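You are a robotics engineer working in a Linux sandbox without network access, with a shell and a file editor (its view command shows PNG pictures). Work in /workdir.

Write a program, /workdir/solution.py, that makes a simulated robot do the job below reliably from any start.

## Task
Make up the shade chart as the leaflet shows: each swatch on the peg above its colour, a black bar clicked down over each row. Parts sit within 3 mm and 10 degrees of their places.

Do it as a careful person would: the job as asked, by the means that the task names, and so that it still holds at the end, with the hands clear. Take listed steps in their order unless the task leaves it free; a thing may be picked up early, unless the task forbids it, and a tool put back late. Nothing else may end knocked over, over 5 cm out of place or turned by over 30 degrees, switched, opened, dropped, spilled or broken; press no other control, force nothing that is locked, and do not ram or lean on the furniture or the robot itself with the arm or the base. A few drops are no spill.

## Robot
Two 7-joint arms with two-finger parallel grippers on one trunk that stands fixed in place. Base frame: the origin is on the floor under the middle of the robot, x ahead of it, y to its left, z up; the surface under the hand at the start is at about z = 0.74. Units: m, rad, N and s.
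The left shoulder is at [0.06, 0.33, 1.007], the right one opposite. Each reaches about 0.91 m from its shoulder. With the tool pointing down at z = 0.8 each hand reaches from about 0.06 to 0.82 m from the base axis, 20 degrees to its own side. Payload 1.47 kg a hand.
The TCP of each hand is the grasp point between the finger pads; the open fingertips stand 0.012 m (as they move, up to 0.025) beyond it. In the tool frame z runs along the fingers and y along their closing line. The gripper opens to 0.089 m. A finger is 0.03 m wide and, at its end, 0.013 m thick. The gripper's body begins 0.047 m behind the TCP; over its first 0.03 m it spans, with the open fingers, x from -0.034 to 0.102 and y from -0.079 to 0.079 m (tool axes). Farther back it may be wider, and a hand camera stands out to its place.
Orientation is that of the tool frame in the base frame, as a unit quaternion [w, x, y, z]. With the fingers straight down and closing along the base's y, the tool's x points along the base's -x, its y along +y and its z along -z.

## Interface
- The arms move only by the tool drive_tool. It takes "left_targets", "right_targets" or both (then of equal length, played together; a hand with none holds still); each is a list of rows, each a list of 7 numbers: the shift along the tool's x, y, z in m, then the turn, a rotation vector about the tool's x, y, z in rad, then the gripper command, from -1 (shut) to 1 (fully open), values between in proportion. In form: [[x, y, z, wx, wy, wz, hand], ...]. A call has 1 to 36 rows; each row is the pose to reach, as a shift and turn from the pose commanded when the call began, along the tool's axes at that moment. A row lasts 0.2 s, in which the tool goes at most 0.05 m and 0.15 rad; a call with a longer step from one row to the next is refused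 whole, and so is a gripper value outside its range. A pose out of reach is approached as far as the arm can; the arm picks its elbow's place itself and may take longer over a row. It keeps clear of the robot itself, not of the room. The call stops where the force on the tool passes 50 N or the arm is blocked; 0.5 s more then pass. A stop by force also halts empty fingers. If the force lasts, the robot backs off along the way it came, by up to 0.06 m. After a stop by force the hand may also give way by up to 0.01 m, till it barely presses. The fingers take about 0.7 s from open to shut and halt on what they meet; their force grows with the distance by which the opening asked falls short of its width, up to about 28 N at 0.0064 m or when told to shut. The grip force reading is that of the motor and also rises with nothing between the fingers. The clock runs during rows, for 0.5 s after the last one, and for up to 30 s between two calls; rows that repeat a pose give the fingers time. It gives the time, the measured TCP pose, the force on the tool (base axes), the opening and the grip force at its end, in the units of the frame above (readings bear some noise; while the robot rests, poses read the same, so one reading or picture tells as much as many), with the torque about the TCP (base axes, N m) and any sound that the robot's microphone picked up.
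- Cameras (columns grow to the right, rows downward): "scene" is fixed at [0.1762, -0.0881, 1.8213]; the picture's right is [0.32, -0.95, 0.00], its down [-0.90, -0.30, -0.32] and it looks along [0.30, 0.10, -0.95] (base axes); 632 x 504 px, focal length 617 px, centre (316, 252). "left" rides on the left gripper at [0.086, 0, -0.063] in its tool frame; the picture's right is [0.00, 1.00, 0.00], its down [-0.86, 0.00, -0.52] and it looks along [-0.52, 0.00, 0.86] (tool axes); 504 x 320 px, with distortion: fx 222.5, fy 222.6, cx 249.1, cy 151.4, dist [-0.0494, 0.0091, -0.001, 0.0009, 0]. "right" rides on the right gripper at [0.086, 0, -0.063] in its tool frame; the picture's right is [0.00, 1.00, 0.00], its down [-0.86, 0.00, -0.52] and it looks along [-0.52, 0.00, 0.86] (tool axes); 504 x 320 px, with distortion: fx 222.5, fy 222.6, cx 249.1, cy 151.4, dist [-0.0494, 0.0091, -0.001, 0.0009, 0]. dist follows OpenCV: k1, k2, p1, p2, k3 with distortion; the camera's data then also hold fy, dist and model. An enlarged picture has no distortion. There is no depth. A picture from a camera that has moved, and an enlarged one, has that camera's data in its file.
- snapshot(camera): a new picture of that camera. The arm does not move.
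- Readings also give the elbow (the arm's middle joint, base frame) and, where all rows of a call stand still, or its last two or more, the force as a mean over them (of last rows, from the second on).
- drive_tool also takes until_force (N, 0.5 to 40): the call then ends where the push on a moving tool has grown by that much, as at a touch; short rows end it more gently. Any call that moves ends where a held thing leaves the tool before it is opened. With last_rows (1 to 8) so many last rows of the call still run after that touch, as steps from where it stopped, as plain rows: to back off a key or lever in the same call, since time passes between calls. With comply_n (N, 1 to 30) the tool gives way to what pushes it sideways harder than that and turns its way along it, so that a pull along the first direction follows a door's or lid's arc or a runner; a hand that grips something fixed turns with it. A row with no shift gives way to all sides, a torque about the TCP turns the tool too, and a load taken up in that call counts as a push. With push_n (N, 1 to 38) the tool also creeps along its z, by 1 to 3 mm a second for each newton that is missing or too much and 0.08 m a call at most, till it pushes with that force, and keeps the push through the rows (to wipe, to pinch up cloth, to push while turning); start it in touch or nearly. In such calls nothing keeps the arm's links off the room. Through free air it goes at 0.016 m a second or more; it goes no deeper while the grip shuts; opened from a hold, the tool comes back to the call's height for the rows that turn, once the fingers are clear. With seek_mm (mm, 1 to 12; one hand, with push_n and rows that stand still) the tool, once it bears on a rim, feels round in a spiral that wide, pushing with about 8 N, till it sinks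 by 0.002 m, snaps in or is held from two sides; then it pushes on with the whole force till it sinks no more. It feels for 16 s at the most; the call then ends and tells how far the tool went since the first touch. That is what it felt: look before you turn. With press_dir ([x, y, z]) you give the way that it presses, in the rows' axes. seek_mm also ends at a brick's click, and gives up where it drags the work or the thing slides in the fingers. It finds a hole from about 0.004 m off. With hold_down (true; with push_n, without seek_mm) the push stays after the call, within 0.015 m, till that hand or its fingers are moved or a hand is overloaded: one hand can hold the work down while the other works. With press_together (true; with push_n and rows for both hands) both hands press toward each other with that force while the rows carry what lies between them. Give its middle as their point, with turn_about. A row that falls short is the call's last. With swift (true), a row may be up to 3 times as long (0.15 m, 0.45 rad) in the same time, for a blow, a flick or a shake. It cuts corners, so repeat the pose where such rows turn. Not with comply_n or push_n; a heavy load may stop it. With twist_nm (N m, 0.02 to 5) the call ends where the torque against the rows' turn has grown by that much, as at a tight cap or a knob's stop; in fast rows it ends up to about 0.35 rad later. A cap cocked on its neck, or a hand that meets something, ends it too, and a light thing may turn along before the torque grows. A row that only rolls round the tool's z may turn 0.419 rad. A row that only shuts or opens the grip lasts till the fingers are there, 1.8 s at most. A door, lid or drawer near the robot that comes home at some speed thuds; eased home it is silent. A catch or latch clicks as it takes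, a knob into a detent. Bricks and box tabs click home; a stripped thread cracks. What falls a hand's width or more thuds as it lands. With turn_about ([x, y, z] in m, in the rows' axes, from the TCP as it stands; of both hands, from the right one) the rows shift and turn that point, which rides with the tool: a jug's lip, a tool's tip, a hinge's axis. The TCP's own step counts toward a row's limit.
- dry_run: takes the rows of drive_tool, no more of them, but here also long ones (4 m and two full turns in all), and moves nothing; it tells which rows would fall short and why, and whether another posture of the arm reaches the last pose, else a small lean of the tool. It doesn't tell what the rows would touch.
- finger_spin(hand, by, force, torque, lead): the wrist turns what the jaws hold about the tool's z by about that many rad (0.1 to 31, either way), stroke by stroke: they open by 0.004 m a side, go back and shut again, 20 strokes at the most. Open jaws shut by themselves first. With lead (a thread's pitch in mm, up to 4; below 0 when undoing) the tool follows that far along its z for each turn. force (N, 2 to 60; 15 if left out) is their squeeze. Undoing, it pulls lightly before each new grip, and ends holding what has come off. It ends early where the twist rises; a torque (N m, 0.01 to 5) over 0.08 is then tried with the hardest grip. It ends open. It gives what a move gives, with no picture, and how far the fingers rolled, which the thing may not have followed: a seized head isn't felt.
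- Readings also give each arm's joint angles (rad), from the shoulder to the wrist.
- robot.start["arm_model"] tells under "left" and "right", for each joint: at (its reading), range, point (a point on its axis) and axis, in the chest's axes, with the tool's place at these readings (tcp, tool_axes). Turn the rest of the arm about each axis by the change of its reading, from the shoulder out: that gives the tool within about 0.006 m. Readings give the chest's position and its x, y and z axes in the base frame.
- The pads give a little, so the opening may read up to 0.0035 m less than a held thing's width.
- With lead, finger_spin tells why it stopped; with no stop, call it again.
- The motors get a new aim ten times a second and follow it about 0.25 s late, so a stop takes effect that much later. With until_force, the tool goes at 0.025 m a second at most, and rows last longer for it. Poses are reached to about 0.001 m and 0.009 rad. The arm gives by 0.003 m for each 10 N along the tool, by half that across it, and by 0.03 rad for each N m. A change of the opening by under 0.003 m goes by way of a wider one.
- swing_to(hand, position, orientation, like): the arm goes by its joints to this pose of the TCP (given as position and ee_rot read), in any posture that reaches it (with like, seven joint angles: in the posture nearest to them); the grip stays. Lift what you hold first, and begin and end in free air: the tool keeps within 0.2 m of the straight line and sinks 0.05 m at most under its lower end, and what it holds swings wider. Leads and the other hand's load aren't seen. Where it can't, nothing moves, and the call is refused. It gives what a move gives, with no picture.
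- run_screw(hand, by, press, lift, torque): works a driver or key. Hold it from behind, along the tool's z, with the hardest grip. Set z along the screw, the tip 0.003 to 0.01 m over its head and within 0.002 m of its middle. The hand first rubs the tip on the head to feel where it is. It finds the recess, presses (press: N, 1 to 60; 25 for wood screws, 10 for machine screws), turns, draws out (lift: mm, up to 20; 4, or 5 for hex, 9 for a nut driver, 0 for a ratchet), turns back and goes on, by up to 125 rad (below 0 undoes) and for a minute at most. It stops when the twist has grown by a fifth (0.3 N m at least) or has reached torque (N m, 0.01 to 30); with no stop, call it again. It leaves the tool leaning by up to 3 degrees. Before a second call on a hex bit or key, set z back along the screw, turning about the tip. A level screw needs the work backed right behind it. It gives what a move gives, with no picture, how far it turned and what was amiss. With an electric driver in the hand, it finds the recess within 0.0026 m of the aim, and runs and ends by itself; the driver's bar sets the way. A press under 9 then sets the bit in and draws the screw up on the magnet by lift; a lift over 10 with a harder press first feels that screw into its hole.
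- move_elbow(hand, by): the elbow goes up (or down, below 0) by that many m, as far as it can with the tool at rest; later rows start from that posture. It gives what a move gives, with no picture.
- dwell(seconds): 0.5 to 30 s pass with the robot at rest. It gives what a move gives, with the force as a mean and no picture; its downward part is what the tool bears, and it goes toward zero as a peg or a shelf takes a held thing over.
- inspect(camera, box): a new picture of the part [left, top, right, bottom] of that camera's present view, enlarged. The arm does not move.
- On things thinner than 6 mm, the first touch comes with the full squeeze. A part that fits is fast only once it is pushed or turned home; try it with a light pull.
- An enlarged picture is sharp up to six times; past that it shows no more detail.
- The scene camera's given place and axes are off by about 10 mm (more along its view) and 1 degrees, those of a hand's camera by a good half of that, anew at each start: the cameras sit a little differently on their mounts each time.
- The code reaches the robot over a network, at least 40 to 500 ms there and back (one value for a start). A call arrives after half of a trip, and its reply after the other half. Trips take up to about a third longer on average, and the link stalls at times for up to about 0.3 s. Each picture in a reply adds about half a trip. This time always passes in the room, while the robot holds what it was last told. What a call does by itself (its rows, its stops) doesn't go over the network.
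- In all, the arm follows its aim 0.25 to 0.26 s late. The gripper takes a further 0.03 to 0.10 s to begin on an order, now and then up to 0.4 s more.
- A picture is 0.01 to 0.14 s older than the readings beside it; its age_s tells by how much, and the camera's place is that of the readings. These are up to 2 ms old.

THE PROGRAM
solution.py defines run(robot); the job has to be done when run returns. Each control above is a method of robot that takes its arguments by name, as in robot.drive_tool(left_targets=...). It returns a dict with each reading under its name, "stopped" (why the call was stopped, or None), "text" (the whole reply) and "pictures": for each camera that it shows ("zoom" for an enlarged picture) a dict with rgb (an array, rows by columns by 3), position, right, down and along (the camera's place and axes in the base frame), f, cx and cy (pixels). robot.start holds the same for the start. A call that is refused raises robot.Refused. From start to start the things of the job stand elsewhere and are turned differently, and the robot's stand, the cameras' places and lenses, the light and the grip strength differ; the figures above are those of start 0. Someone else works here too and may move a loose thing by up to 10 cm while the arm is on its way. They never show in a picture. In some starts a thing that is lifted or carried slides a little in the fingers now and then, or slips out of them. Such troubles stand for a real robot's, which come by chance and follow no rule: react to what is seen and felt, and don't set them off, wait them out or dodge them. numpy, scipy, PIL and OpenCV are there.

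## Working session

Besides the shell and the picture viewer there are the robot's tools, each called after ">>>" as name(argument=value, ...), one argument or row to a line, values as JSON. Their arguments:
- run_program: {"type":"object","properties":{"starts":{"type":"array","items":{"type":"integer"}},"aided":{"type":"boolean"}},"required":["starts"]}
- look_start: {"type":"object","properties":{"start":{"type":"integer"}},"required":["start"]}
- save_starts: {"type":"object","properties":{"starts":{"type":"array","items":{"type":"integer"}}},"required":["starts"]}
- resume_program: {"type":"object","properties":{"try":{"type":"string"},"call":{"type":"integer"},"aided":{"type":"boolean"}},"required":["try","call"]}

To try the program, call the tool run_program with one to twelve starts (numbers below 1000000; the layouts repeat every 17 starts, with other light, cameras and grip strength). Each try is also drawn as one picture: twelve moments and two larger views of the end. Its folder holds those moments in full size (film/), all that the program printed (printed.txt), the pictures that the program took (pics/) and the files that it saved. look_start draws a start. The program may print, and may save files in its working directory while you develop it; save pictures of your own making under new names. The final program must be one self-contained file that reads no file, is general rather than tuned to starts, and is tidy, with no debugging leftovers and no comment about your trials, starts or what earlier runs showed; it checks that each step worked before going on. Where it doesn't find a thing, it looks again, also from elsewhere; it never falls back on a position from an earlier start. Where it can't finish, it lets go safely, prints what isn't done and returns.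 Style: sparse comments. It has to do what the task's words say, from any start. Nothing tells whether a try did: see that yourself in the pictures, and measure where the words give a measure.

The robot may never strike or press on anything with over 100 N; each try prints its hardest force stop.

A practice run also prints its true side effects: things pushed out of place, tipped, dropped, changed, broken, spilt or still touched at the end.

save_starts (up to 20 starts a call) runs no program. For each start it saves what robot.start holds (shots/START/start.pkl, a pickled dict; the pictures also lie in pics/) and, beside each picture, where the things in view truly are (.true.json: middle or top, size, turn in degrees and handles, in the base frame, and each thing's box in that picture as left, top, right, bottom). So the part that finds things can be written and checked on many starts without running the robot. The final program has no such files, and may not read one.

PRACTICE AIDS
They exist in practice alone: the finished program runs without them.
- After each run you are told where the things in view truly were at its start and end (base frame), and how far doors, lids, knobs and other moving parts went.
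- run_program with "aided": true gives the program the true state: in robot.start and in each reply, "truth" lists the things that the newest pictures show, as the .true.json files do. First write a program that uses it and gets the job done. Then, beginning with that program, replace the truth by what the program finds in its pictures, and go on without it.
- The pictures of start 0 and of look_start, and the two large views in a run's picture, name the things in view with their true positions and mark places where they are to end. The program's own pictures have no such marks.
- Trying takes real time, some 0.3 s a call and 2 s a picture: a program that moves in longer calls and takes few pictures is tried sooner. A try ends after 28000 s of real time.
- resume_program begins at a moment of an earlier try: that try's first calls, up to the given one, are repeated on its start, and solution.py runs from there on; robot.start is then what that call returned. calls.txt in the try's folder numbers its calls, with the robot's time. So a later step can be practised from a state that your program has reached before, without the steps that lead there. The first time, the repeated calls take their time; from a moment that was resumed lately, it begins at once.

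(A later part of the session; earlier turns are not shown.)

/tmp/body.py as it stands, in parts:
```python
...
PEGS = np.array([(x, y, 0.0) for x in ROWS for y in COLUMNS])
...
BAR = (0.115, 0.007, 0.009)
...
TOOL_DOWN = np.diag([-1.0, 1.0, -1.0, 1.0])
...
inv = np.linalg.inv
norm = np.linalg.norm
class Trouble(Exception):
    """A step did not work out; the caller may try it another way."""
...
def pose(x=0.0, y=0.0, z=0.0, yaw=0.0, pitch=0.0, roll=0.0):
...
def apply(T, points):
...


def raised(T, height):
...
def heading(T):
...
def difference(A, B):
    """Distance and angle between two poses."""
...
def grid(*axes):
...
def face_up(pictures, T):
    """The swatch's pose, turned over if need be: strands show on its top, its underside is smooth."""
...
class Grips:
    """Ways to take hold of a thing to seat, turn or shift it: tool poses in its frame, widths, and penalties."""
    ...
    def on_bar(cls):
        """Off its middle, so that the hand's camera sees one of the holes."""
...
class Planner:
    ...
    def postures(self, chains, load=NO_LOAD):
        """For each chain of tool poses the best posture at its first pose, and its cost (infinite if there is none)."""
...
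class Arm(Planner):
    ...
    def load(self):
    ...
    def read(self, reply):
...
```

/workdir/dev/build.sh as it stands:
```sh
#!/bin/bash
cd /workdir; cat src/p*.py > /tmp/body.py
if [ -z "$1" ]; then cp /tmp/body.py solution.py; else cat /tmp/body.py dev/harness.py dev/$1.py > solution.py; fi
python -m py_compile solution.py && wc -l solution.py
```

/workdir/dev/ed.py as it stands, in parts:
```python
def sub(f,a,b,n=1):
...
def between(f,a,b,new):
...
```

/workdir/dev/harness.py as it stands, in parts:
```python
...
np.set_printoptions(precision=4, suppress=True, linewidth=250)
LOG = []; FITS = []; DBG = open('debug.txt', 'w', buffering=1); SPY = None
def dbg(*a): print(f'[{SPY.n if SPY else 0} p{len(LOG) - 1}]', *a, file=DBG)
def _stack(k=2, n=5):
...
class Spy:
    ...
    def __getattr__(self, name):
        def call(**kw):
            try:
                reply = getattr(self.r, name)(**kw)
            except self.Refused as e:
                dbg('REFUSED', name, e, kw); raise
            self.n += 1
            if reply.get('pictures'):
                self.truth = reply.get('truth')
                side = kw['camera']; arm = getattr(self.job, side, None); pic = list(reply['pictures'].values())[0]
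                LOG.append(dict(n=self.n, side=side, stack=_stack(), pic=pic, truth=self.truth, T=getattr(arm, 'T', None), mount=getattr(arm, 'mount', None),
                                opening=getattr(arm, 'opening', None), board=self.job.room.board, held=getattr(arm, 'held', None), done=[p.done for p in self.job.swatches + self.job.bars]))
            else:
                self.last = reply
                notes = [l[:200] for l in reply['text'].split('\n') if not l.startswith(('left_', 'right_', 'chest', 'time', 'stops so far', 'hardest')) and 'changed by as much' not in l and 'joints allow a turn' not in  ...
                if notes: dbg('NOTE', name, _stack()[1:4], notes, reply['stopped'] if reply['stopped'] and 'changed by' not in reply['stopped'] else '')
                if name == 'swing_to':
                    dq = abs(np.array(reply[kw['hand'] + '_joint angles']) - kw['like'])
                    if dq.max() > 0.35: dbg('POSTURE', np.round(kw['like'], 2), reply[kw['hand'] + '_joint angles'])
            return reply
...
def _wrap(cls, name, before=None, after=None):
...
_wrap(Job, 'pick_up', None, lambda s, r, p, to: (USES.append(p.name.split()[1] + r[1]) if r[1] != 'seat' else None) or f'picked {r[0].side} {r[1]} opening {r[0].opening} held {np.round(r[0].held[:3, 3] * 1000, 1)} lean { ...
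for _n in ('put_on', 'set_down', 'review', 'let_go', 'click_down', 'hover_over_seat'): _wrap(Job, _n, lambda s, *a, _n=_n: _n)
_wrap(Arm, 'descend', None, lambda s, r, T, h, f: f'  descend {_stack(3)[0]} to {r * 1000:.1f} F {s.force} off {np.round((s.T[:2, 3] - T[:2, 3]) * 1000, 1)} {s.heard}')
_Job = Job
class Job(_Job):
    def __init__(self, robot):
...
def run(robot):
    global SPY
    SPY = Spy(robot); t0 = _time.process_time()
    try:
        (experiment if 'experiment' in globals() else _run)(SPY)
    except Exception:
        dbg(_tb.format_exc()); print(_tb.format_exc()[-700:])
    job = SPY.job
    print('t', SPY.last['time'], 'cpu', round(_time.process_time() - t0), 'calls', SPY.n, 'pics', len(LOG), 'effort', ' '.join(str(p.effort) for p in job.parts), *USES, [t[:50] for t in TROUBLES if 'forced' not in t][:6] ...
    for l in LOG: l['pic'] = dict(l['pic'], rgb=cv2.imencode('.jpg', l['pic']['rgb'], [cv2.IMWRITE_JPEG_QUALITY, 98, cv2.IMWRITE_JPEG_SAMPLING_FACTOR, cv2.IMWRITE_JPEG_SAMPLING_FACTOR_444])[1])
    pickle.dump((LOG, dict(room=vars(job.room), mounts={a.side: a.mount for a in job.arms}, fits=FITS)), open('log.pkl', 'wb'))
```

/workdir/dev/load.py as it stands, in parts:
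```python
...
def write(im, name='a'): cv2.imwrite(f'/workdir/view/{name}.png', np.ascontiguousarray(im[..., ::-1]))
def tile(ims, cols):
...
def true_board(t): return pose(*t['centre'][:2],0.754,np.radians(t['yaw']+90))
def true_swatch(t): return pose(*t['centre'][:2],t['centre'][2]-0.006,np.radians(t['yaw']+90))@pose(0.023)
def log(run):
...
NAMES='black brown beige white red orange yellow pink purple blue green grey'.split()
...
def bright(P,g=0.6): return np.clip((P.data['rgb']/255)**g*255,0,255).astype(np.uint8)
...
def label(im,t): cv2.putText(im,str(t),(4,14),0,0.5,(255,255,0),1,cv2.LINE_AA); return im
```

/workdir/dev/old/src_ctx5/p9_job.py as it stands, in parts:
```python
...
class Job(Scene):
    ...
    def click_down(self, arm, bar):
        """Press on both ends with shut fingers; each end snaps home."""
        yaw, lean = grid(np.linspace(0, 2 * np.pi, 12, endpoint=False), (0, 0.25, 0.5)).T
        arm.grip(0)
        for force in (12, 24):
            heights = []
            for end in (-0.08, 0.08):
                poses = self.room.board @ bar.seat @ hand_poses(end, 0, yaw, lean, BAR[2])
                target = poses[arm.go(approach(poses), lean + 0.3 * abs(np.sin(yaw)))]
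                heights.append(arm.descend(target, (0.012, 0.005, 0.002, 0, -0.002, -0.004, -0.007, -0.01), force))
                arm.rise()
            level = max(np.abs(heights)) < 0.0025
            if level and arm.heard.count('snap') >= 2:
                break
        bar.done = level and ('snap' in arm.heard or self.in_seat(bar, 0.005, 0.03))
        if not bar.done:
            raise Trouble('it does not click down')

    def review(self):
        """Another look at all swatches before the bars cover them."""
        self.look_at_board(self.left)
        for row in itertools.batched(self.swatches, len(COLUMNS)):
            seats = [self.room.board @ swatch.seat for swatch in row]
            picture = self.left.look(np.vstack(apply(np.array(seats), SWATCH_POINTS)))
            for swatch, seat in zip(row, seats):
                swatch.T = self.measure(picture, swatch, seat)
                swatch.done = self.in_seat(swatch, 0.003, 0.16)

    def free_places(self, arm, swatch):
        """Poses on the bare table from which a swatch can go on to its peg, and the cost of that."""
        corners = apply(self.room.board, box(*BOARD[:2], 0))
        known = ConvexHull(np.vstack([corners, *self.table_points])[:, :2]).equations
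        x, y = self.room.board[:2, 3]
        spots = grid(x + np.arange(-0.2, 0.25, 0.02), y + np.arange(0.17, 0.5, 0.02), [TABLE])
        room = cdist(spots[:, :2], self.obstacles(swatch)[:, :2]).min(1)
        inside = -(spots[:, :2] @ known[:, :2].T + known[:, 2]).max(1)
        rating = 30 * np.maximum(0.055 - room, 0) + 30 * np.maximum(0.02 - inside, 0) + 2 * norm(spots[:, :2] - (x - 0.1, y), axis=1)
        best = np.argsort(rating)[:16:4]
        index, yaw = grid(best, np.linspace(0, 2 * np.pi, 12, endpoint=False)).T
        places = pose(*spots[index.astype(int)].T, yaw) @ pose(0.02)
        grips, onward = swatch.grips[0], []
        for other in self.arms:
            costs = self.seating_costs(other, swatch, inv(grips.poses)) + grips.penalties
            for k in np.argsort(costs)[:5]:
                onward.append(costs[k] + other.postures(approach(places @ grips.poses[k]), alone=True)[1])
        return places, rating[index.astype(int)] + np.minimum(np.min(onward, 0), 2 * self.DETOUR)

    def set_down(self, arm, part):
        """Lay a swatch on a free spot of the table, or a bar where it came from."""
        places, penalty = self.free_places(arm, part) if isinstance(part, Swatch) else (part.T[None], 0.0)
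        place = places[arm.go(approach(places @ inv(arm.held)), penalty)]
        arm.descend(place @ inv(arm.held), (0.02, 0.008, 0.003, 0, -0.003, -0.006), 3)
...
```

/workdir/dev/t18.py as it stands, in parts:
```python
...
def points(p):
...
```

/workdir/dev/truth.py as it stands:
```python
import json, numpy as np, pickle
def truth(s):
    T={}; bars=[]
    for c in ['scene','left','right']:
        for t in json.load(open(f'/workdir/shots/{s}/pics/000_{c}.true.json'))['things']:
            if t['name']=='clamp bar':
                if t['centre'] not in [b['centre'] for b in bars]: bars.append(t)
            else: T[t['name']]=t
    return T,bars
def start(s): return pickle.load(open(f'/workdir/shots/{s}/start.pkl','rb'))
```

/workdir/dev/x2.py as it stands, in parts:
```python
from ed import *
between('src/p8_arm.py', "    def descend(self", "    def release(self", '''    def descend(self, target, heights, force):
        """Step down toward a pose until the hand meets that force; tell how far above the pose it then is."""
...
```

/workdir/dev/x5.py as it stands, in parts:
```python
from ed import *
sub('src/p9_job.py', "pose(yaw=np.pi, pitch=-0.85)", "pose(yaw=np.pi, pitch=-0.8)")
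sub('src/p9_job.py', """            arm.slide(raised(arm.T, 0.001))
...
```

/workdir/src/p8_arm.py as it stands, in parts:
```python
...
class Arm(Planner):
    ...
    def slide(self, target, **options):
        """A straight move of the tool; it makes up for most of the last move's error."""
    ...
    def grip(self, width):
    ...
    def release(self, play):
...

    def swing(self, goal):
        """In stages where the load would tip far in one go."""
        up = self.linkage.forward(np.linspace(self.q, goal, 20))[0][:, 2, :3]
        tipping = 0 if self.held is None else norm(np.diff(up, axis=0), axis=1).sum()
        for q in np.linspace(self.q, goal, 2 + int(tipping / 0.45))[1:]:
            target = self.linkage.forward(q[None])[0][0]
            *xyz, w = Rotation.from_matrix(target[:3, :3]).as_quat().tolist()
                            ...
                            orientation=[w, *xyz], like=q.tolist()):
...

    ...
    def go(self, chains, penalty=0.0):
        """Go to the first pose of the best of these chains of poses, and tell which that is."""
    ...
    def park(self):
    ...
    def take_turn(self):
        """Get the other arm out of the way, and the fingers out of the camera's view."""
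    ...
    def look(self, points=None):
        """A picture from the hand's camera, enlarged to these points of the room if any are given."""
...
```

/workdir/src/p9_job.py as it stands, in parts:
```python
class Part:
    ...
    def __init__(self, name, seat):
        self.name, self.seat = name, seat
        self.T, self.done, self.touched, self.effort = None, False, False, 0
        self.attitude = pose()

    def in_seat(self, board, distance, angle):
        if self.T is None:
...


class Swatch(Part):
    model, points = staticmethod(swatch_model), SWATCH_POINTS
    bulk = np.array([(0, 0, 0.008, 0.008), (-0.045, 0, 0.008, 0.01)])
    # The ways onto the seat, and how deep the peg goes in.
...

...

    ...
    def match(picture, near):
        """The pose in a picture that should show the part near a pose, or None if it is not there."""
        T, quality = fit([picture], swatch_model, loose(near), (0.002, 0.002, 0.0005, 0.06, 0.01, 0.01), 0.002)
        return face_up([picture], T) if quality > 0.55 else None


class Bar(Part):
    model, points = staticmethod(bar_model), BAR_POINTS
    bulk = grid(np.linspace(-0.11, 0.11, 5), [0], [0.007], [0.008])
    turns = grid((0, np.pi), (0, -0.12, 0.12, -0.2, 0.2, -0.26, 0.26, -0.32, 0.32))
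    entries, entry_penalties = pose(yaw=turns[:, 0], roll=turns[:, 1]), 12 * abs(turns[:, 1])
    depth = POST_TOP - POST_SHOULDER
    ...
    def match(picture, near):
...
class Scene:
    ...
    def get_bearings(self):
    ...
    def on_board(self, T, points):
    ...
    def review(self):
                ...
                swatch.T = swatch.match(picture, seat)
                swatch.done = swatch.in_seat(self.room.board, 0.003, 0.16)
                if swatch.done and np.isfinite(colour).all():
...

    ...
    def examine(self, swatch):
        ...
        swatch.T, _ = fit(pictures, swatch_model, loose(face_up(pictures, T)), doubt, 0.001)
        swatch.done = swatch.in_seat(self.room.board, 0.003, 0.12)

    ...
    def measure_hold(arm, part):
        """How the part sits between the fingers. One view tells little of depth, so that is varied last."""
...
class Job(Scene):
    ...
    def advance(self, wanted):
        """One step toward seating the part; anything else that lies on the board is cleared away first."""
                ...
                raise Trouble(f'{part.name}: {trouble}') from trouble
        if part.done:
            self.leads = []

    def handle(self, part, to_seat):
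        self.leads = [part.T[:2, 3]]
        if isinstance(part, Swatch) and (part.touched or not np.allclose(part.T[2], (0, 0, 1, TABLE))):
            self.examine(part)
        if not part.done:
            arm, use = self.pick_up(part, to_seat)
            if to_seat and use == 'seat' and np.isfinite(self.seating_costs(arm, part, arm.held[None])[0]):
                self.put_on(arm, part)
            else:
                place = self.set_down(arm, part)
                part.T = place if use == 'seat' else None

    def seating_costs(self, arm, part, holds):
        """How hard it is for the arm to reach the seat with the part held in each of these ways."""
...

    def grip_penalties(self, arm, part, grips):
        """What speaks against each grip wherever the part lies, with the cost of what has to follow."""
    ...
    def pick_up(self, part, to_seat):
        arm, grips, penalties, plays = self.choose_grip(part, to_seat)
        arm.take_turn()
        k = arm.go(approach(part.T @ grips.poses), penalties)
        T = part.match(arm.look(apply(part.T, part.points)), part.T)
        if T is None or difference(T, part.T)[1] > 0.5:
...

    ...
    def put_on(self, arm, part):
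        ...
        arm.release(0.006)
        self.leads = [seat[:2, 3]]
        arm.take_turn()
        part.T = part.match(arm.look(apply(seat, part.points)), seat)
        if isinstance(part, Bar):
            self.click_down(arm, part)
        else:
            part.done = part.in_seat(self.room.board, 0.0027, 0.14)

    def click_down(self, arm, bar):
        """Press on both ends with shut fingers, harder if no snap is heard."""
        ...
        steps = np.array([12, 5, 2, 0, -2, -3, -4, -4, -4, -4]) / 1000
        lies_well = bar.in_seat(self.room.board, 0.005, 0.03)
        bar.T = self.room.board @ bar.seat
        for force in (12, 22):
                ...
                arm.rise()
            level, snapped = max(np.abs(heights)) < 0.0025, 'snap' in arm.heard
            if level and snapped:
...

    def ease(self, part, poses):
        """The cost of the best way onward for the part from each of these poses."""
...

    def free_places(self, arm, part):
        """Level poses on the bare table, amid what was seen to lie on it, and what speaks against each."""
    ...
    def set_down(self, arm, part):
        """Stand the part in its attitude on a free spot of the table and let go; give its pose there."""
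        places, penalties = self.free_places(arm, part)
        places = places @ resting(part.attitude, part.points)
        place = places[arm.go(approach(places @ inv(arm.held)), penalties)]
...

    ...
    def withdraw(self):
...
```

```bash
cd /workdir; export OPENBLAS_NUM_THREADS=1; sed -n '/^def bar_model/,$p' src/p5_parts.py; cat > dev/x7.py <<'E'
from load import *
ims=[]
for run,ks in (('030_start62',(208,307,325,336,375,379)),('030_start51',(313,321,325,304)),('026_start36',(216,248))):
    L,e=log(run)
    for k in ks:
        l=L[k]; ims.append(label(cv2.resize(bright(l['P'],0.5),(630,400)),f"{run} p{k} {l['stack'][1]} {[t['tilt'] for t in l['truth'] if t['name']=='clamp bar']}"))
write(tile(ims,3))
E
cd dev; python x7.py
```

```text
def bar_model(eye):
    """The top may gleam and the shadow be as dark as the bar, so the edges may have any tint."""
    foot = silhouette(box(*BAR), eye, 0.006, ANY, 0.15)
    return np.vstack([BAR_TOP, foot[foot[:, 2] < 0.001]])


def bar_guesses(picture, centre, half):
    """Poses near a point at which the picture shows a dark stripe of a bar's size."""
    step = 0.003
    frame = raised(pose(*centre), 0.008)
    light = picture.plan(raised(frame, BAR[2] / 2), half, half, step).max(-1)
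    valley = cv2.morphologyEx(np.nan_to_num(light), cv2.MORPH_BLACKHAT, np.ones((11, 11)))
    dark = np.where(np.isfinite(light), np.tanh(valley / 0.4), 0).astype(np.float32)
    x, y = np.meshgrid(*[np.arange(-46, 47) * step] * 2)
    bar = (abs(x) < BAR[0]) & (abs(y) < BAR[1])
    beside = (abs(x) < BAR[0]) & (abs(y) > 0.011) & (abs(y) < 0.019)
    beyond = (abs(x) > BAR[0] + 0.002) & (abs(x) < BAR[0] + 0.015) & (abs(y) < BAR[1])
    model = np.float32(bar / bar.sum() - 0.8 * beside / beside.sum() - 0.2 * beyond / beyond.sum())
    best, yaw = best_turn(lambda a: correlate(dark, turned(model, a)), np.radians(np.arange(0, 180, 2.0)))
    return [at_pixel(frame, best.shape, step, *at, yaw[at]) for at in peaks(best, 5, 0.35)[:6]]


def trace_bar(pictures, guess):
    """The pose near a guess at which all pictures together best show a bar's long edges, and then its ends."""
    xs, ys, zs = np.linspace(-0.08, 0.08, 5), np.arange(-0.026, 0.026, 0.001), np.arange(0, 0.045, 0.002)
    level = pose(*guess[:2, 3], TABLE, heading(guess))
    shapes = [bar_model(apply(inv(guess), picture.origin)) for picture in pictures]
    poses = level @ pose(*grid(xs, ys, zs).T)
    volume = sum(edge_score(p, shape[abs(shape[:, 0]) < 0.02], poses) for p, shape in zip(pictures, shapes))
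    volume = np.pad(volume.reshape(len(xs), len(ys), len(zs)), ((0, 0), (8, 8), (12, 12)))
    y, z, swerve, climb = np.mgrid[:len(ys), :len(zs), -6:7, -11:12].reshape(4, -1)
    along = np.linspace(-1, 1, len(xs))[:, None]
    lines = volume[np.arange(len(xs))[:, None], np.int32(8.5 + y + along * swerve), np.int32(12.5 + z + along * climb)]
    k = np.where(z >= abs(climb), lines.sum(0), 0).argmax()
    line = level @ pose(0, ys[y[k]], zs[z[k]], swerve[k] * 0.001 / xs[-1], -climb[k] * 0.002 / xs[-1])
    poses = line @ pose(np.arange(-0.09, 0.09, 0.0007))
    ends = sum(edge_score(p, shape[abs(shape[:, 0]) > 0.1], poses) for p, shape in zip(pictures, shapes))
    return poses[ends.argmax()]


def fit_bar(pictures, guess, doubt):
    """Other things have straight edges too, so being darker than the ground on both sides adds to the quality."""
    T, quality = fit(pictures, bar_model, loose(guess), doubt, 0.002)
    across = apply(T, grid(np.linspace(-0.095, 0.095, 20), (-0.015, 0, 0.015), [BAR[2]]))
    left, middle, right = np.vstack([picture.sample(across).max(-1).reshape(-1, 3) for picture in pictures]).T
    darkness = np.minimum(left, right) - middle
    darkness = darkness[np.isfinite(darkness)]
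    return T, quality + (0.3 * np.clip(np.median(darkness), 0, 0.4) if len(darkness) else 0)


def find_bars(pictures, centre, half, possible):
    """Pose and quality of the bars near a point."""
    found = []
    for guess in (g for picture in pictures for g in bar_guesses(picture, centre, half)):
        if possible(guess) and not any(in_line(guess, T, 0.008) for T, quality in found if quality > 0.68):
            found.append(fit_bar(pictures, trace_bar(pictures, guess), (0.0015, 0.001, 0.001, 0.006, 0.01, 0.005)))
    return [(T, quality) for T, quality in found if quality > 0.57 and possible(T)]


def in_line(A, B, within=0.012):
    x, y, _ = apply(inv(A), B[:3, 3])
    return abs(x) < 0.15 and abs(y) < within and abs(A[:3, 0] @ B[:3, 0]) > 0.99


def same_tab(A, B):
    return norm(apply(A, (0, 0, TAB[2] / 2))[:2] - apply(B, (0, 0, TAB[2] / 2))[:2]) < 0.013


def distinct(findings, same):
    """The clearest finding of each thing, the clearest first."""
    kept = []
    for finding in sorted(findings, key=score, reverse=True):
        if not any(same(finding[0], other[0]) for other in kept):
            kept.append(finding)
    return kept


def colour_costs(tufts, dots):
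    """How unlike each tuft is to each dot. Tufts look darker than print, and hue counts for more than brightness."""
    tufts, dots = (colours - 0.65 * colours.mean(-1, keepdims=True) for colours in (np.array(tufts) + 0.15, dots))
    return cdist(tufts, dots, 'sqeuclidean')
```

View /workdir/view/a.png

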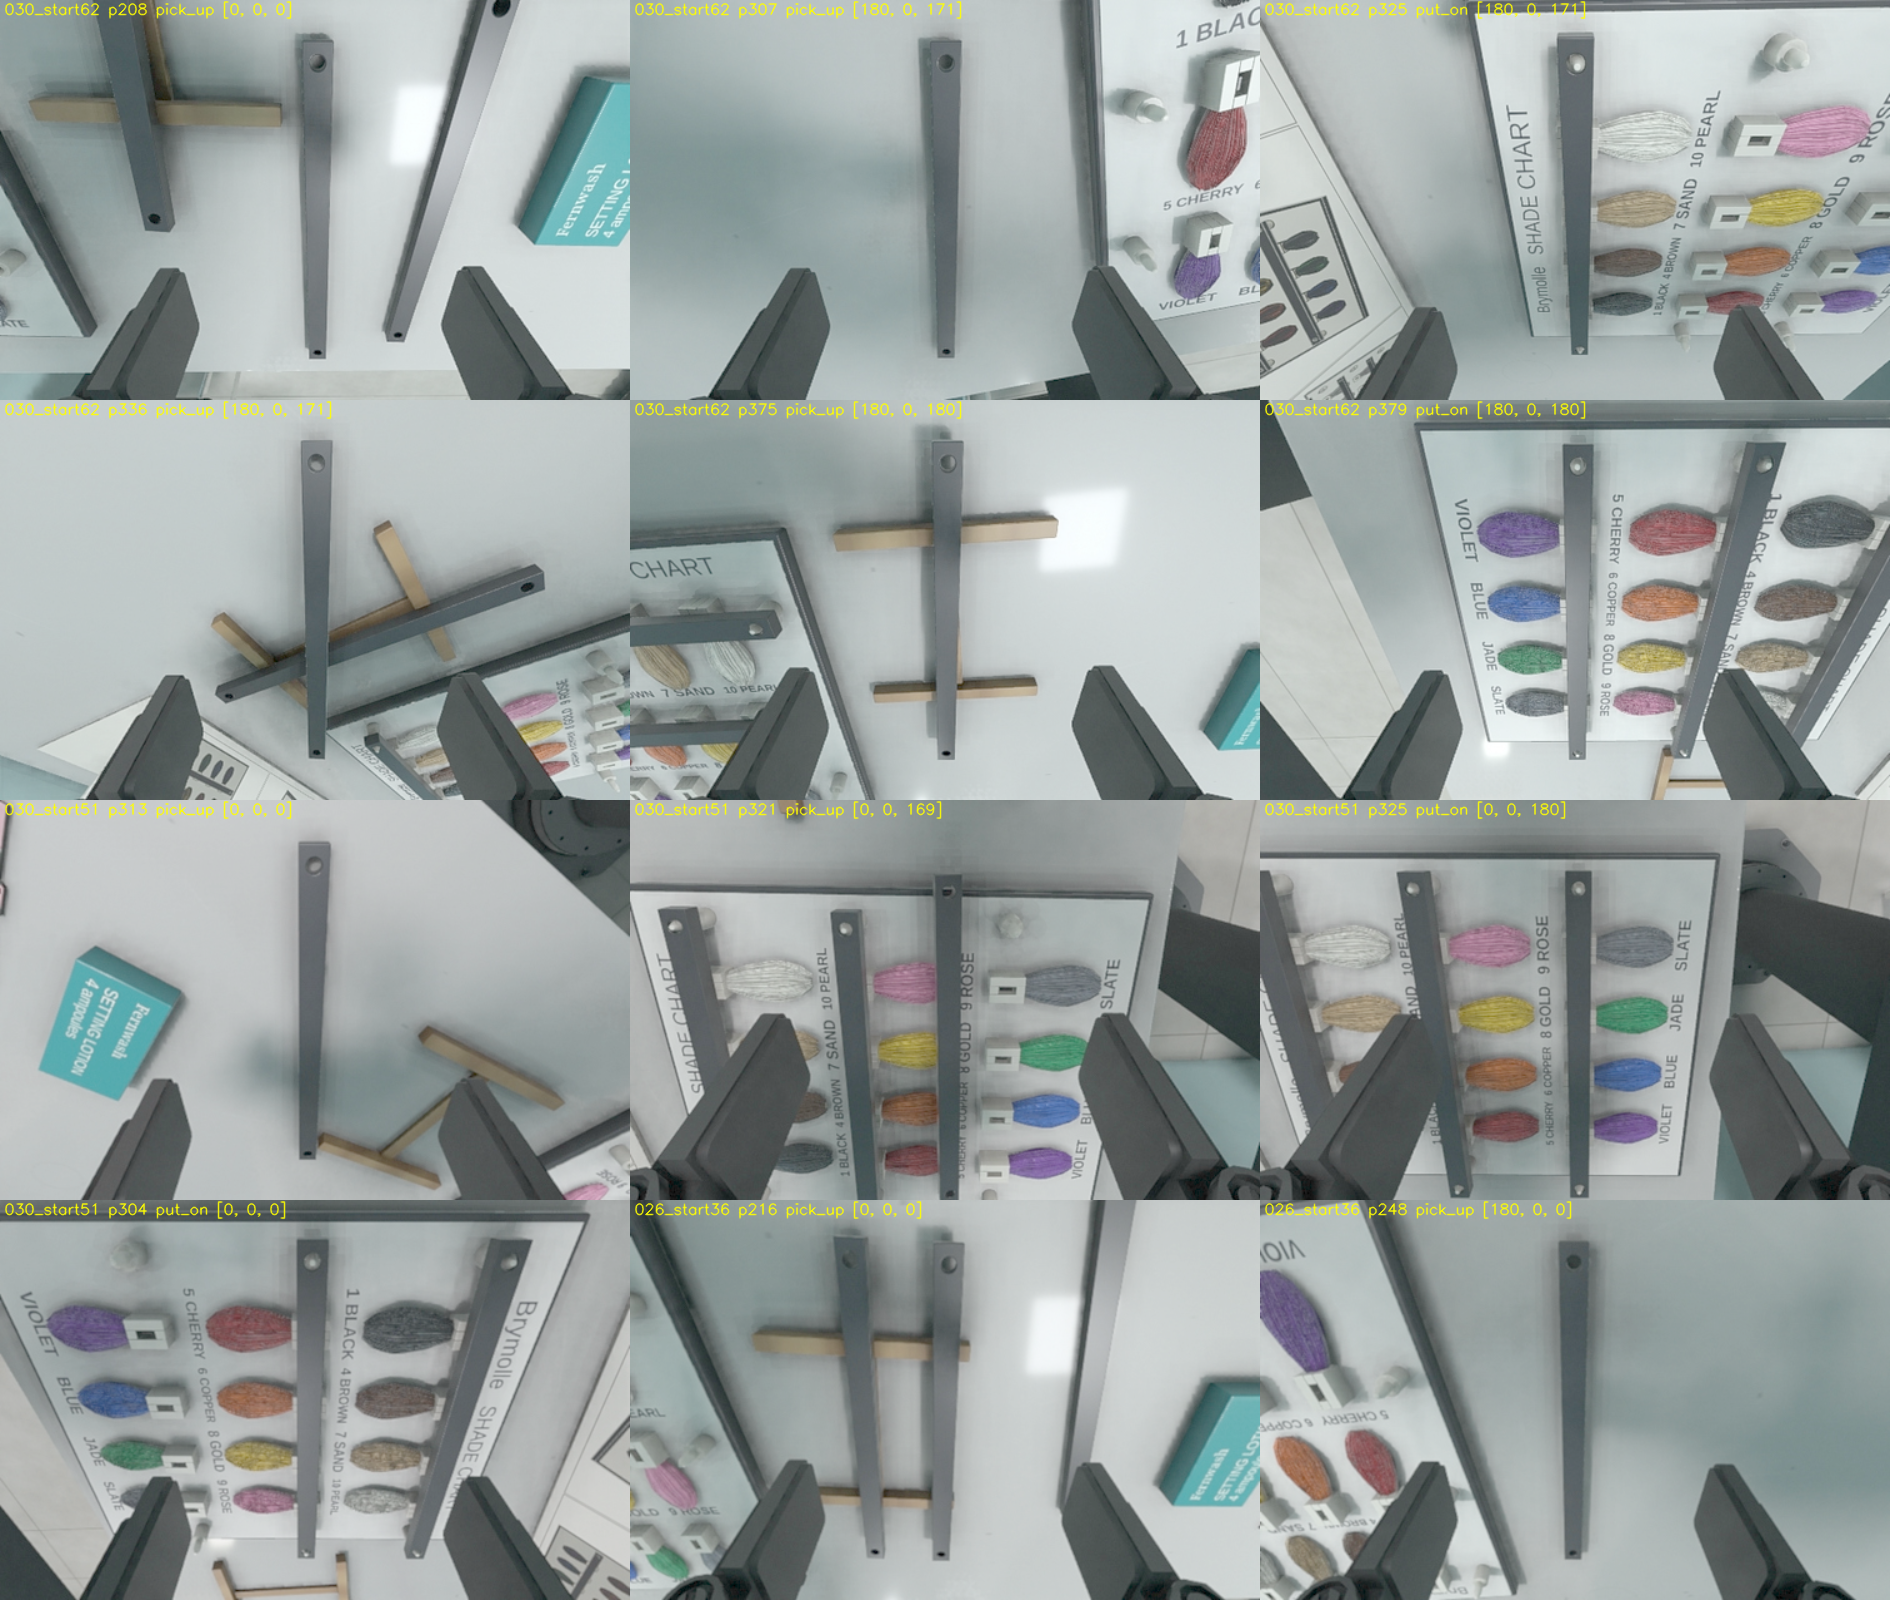

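```bash
cd /workdir; export OPENBLAS_NUM_THREADS=1; cat > dev/x8.py <<'E'
import glob,pickle,re,os
for f in sorted(glob.glob('/workdir/runs/0[23]*/log.pkl')):
    try: L,e=pickle.load(open(f,'rb'))
    except Exception as x: print(f,x); continue
    seq=[]
    for l in L:
        if l['truth'] and 'survey_bars' in l['stack']:
            t=tuple(sorted(round(t['tilt']/10)*10 for t in l['truth'] if t['name']=='clamp bar' and t['tilt']>25))
            if not seq or seq[-1]!=t: seq.append(t)
    d=open(f.replace('log.pkl','debug.txt')).read(); i=d.find('=== bar')
    print(f.split('/')[-2], 'forced',d[i:].count('FORCED DROP') if i>0 else 0,'natural',d[i:].count('slipped') if i>0 else 0, 'swatch natural', d[:i].count('slipped'), seq)
E
python dev/x8.py; grep -h -B2 -A2 "slipped" runs/02[1-6]*/debug.txt runs/030*/debug.txt | grep -c slipped
```

```text
020_start6 forced 0 natural 0 swatch natural 0 []
021_start2 forced 0 natural 1 swatch natural 0 [()]
022_start14 forced 0 natural 0 swatch natural 0 [()]
023_start0 forced 0 natural 0 swatch natural 0 [()]
023_start11 forced 0 natural 0 swatch natural 1 [()]
023_start14 forced 0 natural 0 swatch natural 0 [()]
023_start7 forced 0 natural 0 swatch natural 0 [()]
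023_start9 forced 0 natural 0 swatch natural 0 [()]
025_start18 forced 0 natural 0 swatch natural 0 [()]
025_start20 forced 0 natural 0 swatch natural 0 [()]
025_start21 forced 0 natural 0 swatch natural 0 [()]
025_start23 forced 0 natural 1 swatch natural 1 [()]
025_start29 forced 0 natural 0 swatch natural 0 [()]
025_start30 forced 0 natural 0 swatch natural 0 []
025_start32 forced 0 natural 0 swatch natural 1 [()]
025_start33 forced 0 natural 0 swatch natural 1 [()]
026_start34 forced 0 natural 0 swatch natural 0 [()]
026_start36 forced 2 natural 0 swatch natural 0 [(), (170,), (180,)]
026_start39 forced 1 natural 0 swatch natural 0 [()]
026_start42 forced 1 natural 0 swatch natural 0 [()]
026_start45 forced 2 natural 1 swatch natural 2 [()]
026_start48 forced 1 natural 0 swatch natural 0 [()]
029_start2 forced 0 natural 0 swatch natural 0 []
030_start51 forced 1 natural 1 swatch natural 2 [(), (170,)]
030_start56 forced 1 natural 0 swatch natural 0 [(), (180,)]
030_start62 forced 6 natural 0 swatch natural 1 [(), (170,), (170, 180), (170, 170), (170, 180), (180, 180)]
030_start63 forced 1 natural 0 swatch natural 0 [()]
030_start65 forced 0 natural 0 swatch natural 2 [()]
030_start66 forced 2 natural 0 swatch natural 0 [()]
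21
```

```bash
cd /workdir; export OPENBLAS_NUM_THREADS=1; cat > dev/x9.py <<'E'
from load import *
L,e=log('030_start62')
for k in range(316,332):
    t=L[k]['things']; print(k,L[k]['n'],L[k]['stack'][1:3],[(n[:3],t[n]['yaw'],t[n]['centre']) for n in ('black swatch','white swatch') if n in t])
import re
# true end errors over all runs
for f in sorted(glob.glob('/workdir/runs/0[23]*/log.pkl')):
    try: L,e=pickle.load(open(f,'rb'))
    except Exception: continue
    last={}
    for l in L:
        for t in l['truth'] or []: last[t['name']]=t
    if 'shade board' not in last or not all(L[-1]['done'][:12]): continue
    B=true_board(last['shade board']); out=[]
    for n,p in zip(NAMES,PEGS):
        T=inv(B@pose(*p))@true_swatch(last[n+' swatch'])
        out.append((norm(apply(T,(-0.023,0,0))[:2]-(-0.023,0))*1000,np.degrees(heading(T))))
    out=np.array(out); print(f.split('/')[-2],out[:,0].round(1),abs(out[:,1]).max().round(1))
E
cd dev; python x9.py
```

```text
316 1200 ['views', 'survey_bars'] [('bla', -92.0, [0.685, -0.039, 0.76]), ('whi', -95.0, [0.679, -0.176, 0.76])]
317 1203 ['views', 'look_at_board'] [('bla', -92.0, [0.685, -0.039, 0.76]), ('whi', -95.0, [0.679, -0.176, 0.76])]
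318 1204 ['review', 'survey'] [('bla', -92.0, [0.685, -0.039, 0.76]), ('whi', -95.0, [0.679, -0.176, 0.76])]
319 1205 ['review', 'survey'] [('bla', -92.0, [0.685, -0.039, 0.76]), ('whi', -95.0, [0.679, -0.176, 0.76])]
320 1206 ['review', 'survey'] [('bla', -92.0, [0.685, -0.039, 0.76]), ('whi', -95.0, [0.679, -0.176, 0.76])]
321 1209 ['pick_up', 'pick_up'] [('bla', -92.0, [0.685, -0.039, 0.76]), ('whi', -95.0, [0.679, -0.176, 0.76])]
322 1219 ['board_stays', 'hover_over_seat'] [('bla', -92.0, [0.685, -0.039, 0.76]), ('whi', -95.0, [0.679, -0.176, 0.76])]
323 1221 ['board_stays', 'hover_over_seat'] [('bla', -92.0, [0.685, -0.039, 0.76]), ('whi', -95.0, [0.679, -0.176, 0.76])]
324 1222 ['measure_hold', 'hover_over_seat'] [('bla', -92.0, [0.685, -0.039, 0.76]), ('whi', -95.0, [0.679, -0.176, 0.76])]
325 1234 ['put_on', 'handle'] [('bla', -92.0, [0.685, -0.039, 0.76]), ('whi', -95.0, [0.679, -0.176, 0.76])]
326 1235 ['board_stays', 'click_down'] [('bla', -92.0, [0.685, -0.039, 0.76]), ('whi', -95.0, [0.679, -0.176, 0.76])]
327 1260 ['board_stays', 'click_down'] [('bla', -92.0, [0.685, -0.039, 0.76]), ('whi', -95.0, [0.679, -0.176, 0.76])]
328 1290 ['views', 'look_at_board'] [('bla', -92.0, [0.685, -0.039, 0.76]), ('whi', -95.0, [0.679, -0.176, 0.76])]
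329 1292 ['views', 'survey_bars'] [('bla', -92.0, [0.685, -0.039, 0.76]), ('whi', -95.0, [0.679, -0.176, 0.76])]
330 1294 ['views', 'survey_bars'] [('bla', -92.0, [0.685, -0.039, 0.76]), ('whi', -95.0, [0.679, -0.176, 0.76])]
331 1296 ['views', 'survey_bars'] [('bla', -92.0, [0.685, -0.039, 0.76]), ('whi', -95.0, [0.679, -0.176, 0.76])]
021_start2 [1.9 1.5 0.6 1.9 1.5 0.4 1.1 0.9 1.3 0.7 0.8 0.5] 1.0
023_start0 [0.6 0.3 0.7 1.7 0.6 0.8 1.1 0.8 0.4 0.4 0.9 1.3] 1.0
023_start11 [0.7 0.3 0.8 0.6 0.6 1.2 0.8 0.6 1.  0.9 0.8 0.9] 1.0
023_start14 [1.4 0.  0.  0.  1.4 1.4 1.  0.  0.  1.  0.  0. ] 0.0
023_start7 [0.5 0.5 0.9 0.6 1.  0.6 0.9 1.4 0.8 0.7 1.3 1.2] 1.0
023_start9 [1.3 0.6 0.7 0.9 0.2 0.4 0.6 0.9 0.6 0.7 0.9 1. ] 1.0
025_start18 [1.  0.  1.4 0.  1.  1.  1.  1.  1.4 1.  1.  1. ] 1.0
025_start20 [1.2 0.4 0.9 0.4 0.8 0.8 0.5 0.2 0.9 1.2 0.4 1.1] 1.0
025_start21 [0. 0. 1. 0. 0. 0. 0. 1. 0. 0. 0. 0.] 1.0
025_start23 [1.4 1.5 0.7 0.6 1.2 1.2 0.6 0.2 0.6 1.6 0.8 1. ] 1.0
025_start29 [0.5 0.7 0.8 1.  1.3 0.6 1.2 0.2 0.6 0.8 0.7 1. ] 1.0
025_start32 [0.5 0.6 0.6 1.3 0.2 0.4 1.7 0.9 0.6 0.9 0.7 0.6] 1.0
025_start33 [1.4 1.  1.  0.  0.  0.  0.  0.  1.  1.  0.  1. ] 1.0
026_start34 [0.6 0.3 0.4 0.3 0.4 0.3 0.4 0.8 1.4 0.4 1.2 1.3] 1.0
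026_start36 [0.9 1.5 1.5 1.3 0.9 0.6 1.  0.2 0.9 0.7 0.6 1.3] 1.0
026_start39 [1.4 1.1 0.9 1.5 1.  0.5 1.  2.1 0.9 1.  0.4 0.7] 5.0
026_start42 [1. 0. 1. 0. 0. 1. 1. 1. 1. 1. 0. 0.] 1.0
026_start45 [0.7 0.8 0.2 0.5 1.  0.8 0.3 0.6 0.6 0.9 0.8 0.9] 1.0
026_start48 [1.  1.  1.  1.4 1.4 0.  1.4 1.  0.  1.  1.4 0. ] 3.0
030_start51 [0.6 0.5 0.9 0.5 1.2 0.5 0.7 1.  1.6 1.3 1.5 1.6] 1.0
030_start56 [0.4 0.4 0.6 0.9 0.9 0.5 0.6 1.1 1.1 0.6 0.4 0.3] 1.0
030_start62 [2.9 0.3 1.2 1.  1.  1.2 1.4 1.  0.6 1.2 0.8 1. ] 7.0
030_start63 [1.4 0.7 1.5 0.5 0.9 0.6 0.4 0.9 0.5 0.6 0.6 0.4] 2.0
030_start65 [1.  1.  1.4 1.4 0.  1.  1.  1.  1.  0.  0.  1.4] 3.0
030_start66 [0.5 0.6 1.5 0.5 1.2 0.6 0.4 1.5 1.3 0.9 0.7 0.6] 1.0
```

```bash
cd /workdir; export OPENBLAS_NUM_THREADS=1; cp -r src dev/old/src_c8; cat > dev/x10.py <<'E'
from ed import *
J='src/p9_job.py'
sub(J, """        self.T, self.done, self.touched, self.effort = None, False, False, 0
        self.attitude = pose()
""", """        self.T, self.done, self.touched, self.effort = None, False, False, 0
        self.attitude, self.unclicked = pose(), False
""")
between(J, "    def in_seat(self", "\n\nclass Swatch", '')
sub(J, """        return face_up([picture], T) if quality > 0.55 else None
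""", """        return face_up([picture], T) if quality > 0.55 else None

    def in_seat(self, board):
        if self.T is None:
            return False
        seat, middle = board @ self.seat, self.points.mean(0)
        return norm(apply(self.T, middle) - apply(seat, middle)) < 0.0028 and difference(self.T, seat)[1] < 0.1
""")
sub(J, "swatch.in_seat(self.room.board, 0.003, 0.16)", "swatch.in_seat(self.room.board)")
sub(J, "swatch.in_seat(self.room.board, 0.003, 0.12)", "swatch.in_seat(self.room.board)")
between(J, "        if not part.done:\n            arm, use", "    def seating_costs", '''        if part.done:
            return
        arm, use = self.pick_up(part, to_seat)
        if isinstance(part, Bar) and self.on_board(part.T, part.points) and arm.meets_resistance():
            arm.release(0.006)
            self.count_clicked(part)
            return
        if part.unclicked:
            arm = self.turn_over(arm, part)
        if to_seat and use == 'seat' and np.isfinite(self.seating_costs(arm, part, arm.held[None])[0]):
            self.put_on(arm, part)
        else:
            place = self.set_down(arm, part)
            part.T = place if use == 'seat' else None

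''')
between(J, "        self.leads = [seat[:2, 3]]\n        arm.take_turn()", "    def click_down", '''        self.leads = [seat[:2, 3]]
        if isinstance(part, Bar):
            self.click_down(arm, part)
        else:
            arm.take_turn()
            part.T = part.match(arm.look(apply(seat, part.points)), seat)
            part.done = part.in_seat(self.room.board)

''')
sub(J, """        lies_well = bar.in_seat(self.room.board, 0.005, 0.03)
""", "")
between(J, "            level, snapped = max", "    def ease(", '''            level = max(np.abs(heights)) < 0.0025
            if level and 'snap' in arm.heard:
                self.count_clicked(bar)
                return
        if not level:
            raise Trouble('it does not go down')
        bar.T, bar.unclicked = self.room.board @ bar.seat, True

    def count_clicked(self, bar):
        bar.done = True
        for other in self.bars:
            other.T = None

    def turn_over(self, giver, bar):
        """Both faces of a bar look alike, but it clicks one way up only. The other hand takes it from underneath."""
        bar.unclicked = False
        taker, grips, way = giver.other, Grips.on_bar(), pose(z=[-0.1, 0])
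        reaches = pose(z=BAR[2] + 0.001, roll=np.pi) @ grips.poses
        too_near = norm((giver.held @ reaches)[:, :3, 3], axis=1) < 0.08
        k = (self.grip_penalties(taker, bar, grips) + 100 * too_near).argmin()
        x, y, z, swerve, lean, spin = grid((0.4, 0.5), (-0.05, 0.05), (0.98, 1.1), (-0.4, 0, 0.4), (1.3, 1.6),
                                           np.linspace(0, 2 * np.pi, 12, endpoint=False)).T
        meetings = pose(x, y, z, swerve + giver.linkage.outward * np.pi / 2, lean) @ TOOL_DOWN @ pose(yaw=spin)
        giver.take_turn()
        giver.go(meetings[:, None] @ way[::-1], taker.postures((meetings @ giver.held @ reaches[k])[:, None] @ way)[1])
        giver.rest = giver.q
        self.measure_hold(giver, bar)
        target = giver.T @ giver.held @ reaches[k]
        taker.go((target @ way)[None])
        taker.grip(0.05)
        if not taker.slide(target):
            taker.grip(0.022)
            taker.grip(0)
        if abs(taker.opening - grips.widths[k]) > 0.002:
            taker.back_out()
            raise Trouble('the other hand does not get hold of it')
        giver.held, taker.held, taker.bulk, taker.rest = None, inv(grips.poses[k]), bar.bulk, taker.q
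        giver.back_out()
        return taker

''')
sub(J, """        places, penalties = self.free_places(arm, part)
""", """        arm.take_turn()
        places, penalties = self.free_places(arm, part)
""")
A='src/p8_arm.py'
sub(A, "    def swing(self, goal):", '''    def meets_resistance(self):
        """A light pull on what the fingers hold; it is undone if that holds fast."""
        start = self.T
        fast = self.slide(raised(start, 0.01), until_force=4) and self.force[2] < -2.5
        if fast:
            self.slide(start)
        return fast

    def back_out(self):
        self.grip(0.05)
        self.slide(self.T @ pose(z=-0.1))
        self.park()

    def swing(self, goal):''')
E
cd dev; python x10.py; cd ..; python - <<'E'
import sys; sys.path.insert(0,'dev')
from ed import *
sub('dev/harness.py', "                self.last = reply\n", "                MOVES.append(dict(n=self.n, name=name, stack=_stack(), kw=kw, before={k: v for k, v in self.last.items() if 'joint' in k or 'position' in k or 'ee_rot' in k or k == 'time'}, after={k: v for k, v in reply.items() if 'joint' in k or 'position' in k or 'ee_rot' in k or k in ('time', 'stopped') or 'elbow' in k}))\n                self.last = reply\n")
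sub('dev/harness.py', "LOG = []; FITS = [];", "LOG = []; FITS = []; MOVES = [];")
sub('dev/harness.py', "fits=FITS)", "fits=FITS, moves=MOVES)")
sub('dev/harness.py', "'click_down', 'hover_over_seat')", "'click_down', 'hover_over_seat', 'turn_over')")
sub('dev/harness.py', "_Job = Job\n", "_wrap(Arm, 'meets_resistance', None, lambda s, r: f'  pull {r} F {s.force}')\n_wrap(Arm, 'back_out', lambda s: f'  back_out {s.side} openings {s.opening} {s.other.opening} F {s.force} {s.other.force} at {s.T[:3, 3]} z {s.T[:3, 2]} x {s.T[:3, 0]}')\n_Job = Job\n")
E
cat > dev/e13.py <<'E'

def experiment(robot):
    job = Job(robot); job.get_bearings()
    job.review = lambda: None
    for n, bar in enumerate(job.bars):
        bar.unclicked = n < 2
        while not bar.done and bar.effort < 12:
            job.advance(bar)
    bar = job.bars[2]; bar.T = job.room.board @ bar.seat; bar.done = False
    job.advance(bar); print('pull', bar.done)
    job.withdraw()
E
dev/build.sh e13
```

```text
1691 solution.py
```

>>> run_program(
  starts=[12],
  aided=true,
)

```text
start 12: the program ran to its end; ended at 822 s after 489 calls; force stops 0; side effects: none; picture: runs/031_start12/film.png
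truly, at the start (base frame, m): shade board middle [0.518, -0.092, 0.759], turned -91.0 degrees; black swatch middle [0.443, 0.177, 0.746], turned 49.0 degrees; brown swatch middle [0.689, 0.352, 0.746], turned -60.0 degrees; beige swatch middle [0.361, 0.141, 0.746], turned 2.0 degrees; white swatch middle [0.53, 0.094, 0.746], turned 145.0 degrees; red swatch middle [0.723, 0.144, 0.746], turned 170.0 degrees; orange swatch middle [0.561, 0.372, 0.746], turned 121.0 degrees; yellow swatch middle [0.553, 0.191, 0.746], turned -6.0 degrees; pink swatch middle [0.465, 0.089, 0.746], turned 12.0 degrees; purple swatch middle [0.62, 0.072, 0.746], turned -87.0 degrees; blue swatch middle [0.412, 0.373, 0.746], turned -114.0 degrees; green swatch middle [0.721, 0.074, 0.746], turned -85.0 degrees; grey swatch middle [0.743, 0.235, 0.746], turned 165.0 degrees; clamp bar middle [0.471, -0.274, 0.754], turned 5.0 degrees; clamp bar middle [0.475, -0.316, 0.754], turned 5.0 degrees; clamp bar middle [0.693, -0.421, 0.744], turned 30.0 degrees
truly, at the end (base frame, m): shade board middle [0.517, -0.092, 0.759], turned -91.0 degrees; black swatch middle [0.443, 0.177, 0.746], turned 49.0 degrees; brown swatch middle [0.689, 0.352, 0.746], turned -60.0 degrees; beige swatch middle [0.361, 0.141, 0.746], turned 2.0 degrees; white swatch middle [0.53, 0.094, 0.746], turned 145.0 degrees; red swatch middle [0.723, 0.144, 0.746], turned 170.0 degrees; orange swatch middle [0.561, 0.372, 0.746], turned 121.0 degrees; yellow swatch middle [0.553, 0.191, 0.746], turned -6.0 degrees; pink swatch middle [0.465, 0.089, 0.746], turned 12.0 degrees; purple swatch middle [0.62, 0.072, 0.746], turned -87.0 degrees; blue swatch middle [0.412, 0.373, 0.746], turned -114.0 degrees; green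 swatch middle [0.721, 0.074, 0.746], turned -85.0 degrees; grey swatch middle [0.743, 0.235, 0.746], turned 165.0 degrees; clamp bar middle [0.535, -0.092, 0.771], turned -91.0 degrees; clamp bar middle [0.449, -0.091, 0.771], turned 89.0 degrees; clamp bar middle [0.621, -0.094, 0.771], turned 89.0 degrees
pull True
t 821.6 cpu 115 calls 489 pics 62 effort 0 0 0 0 0 0 0 0 0 0 0 0 3 3 3 []
```

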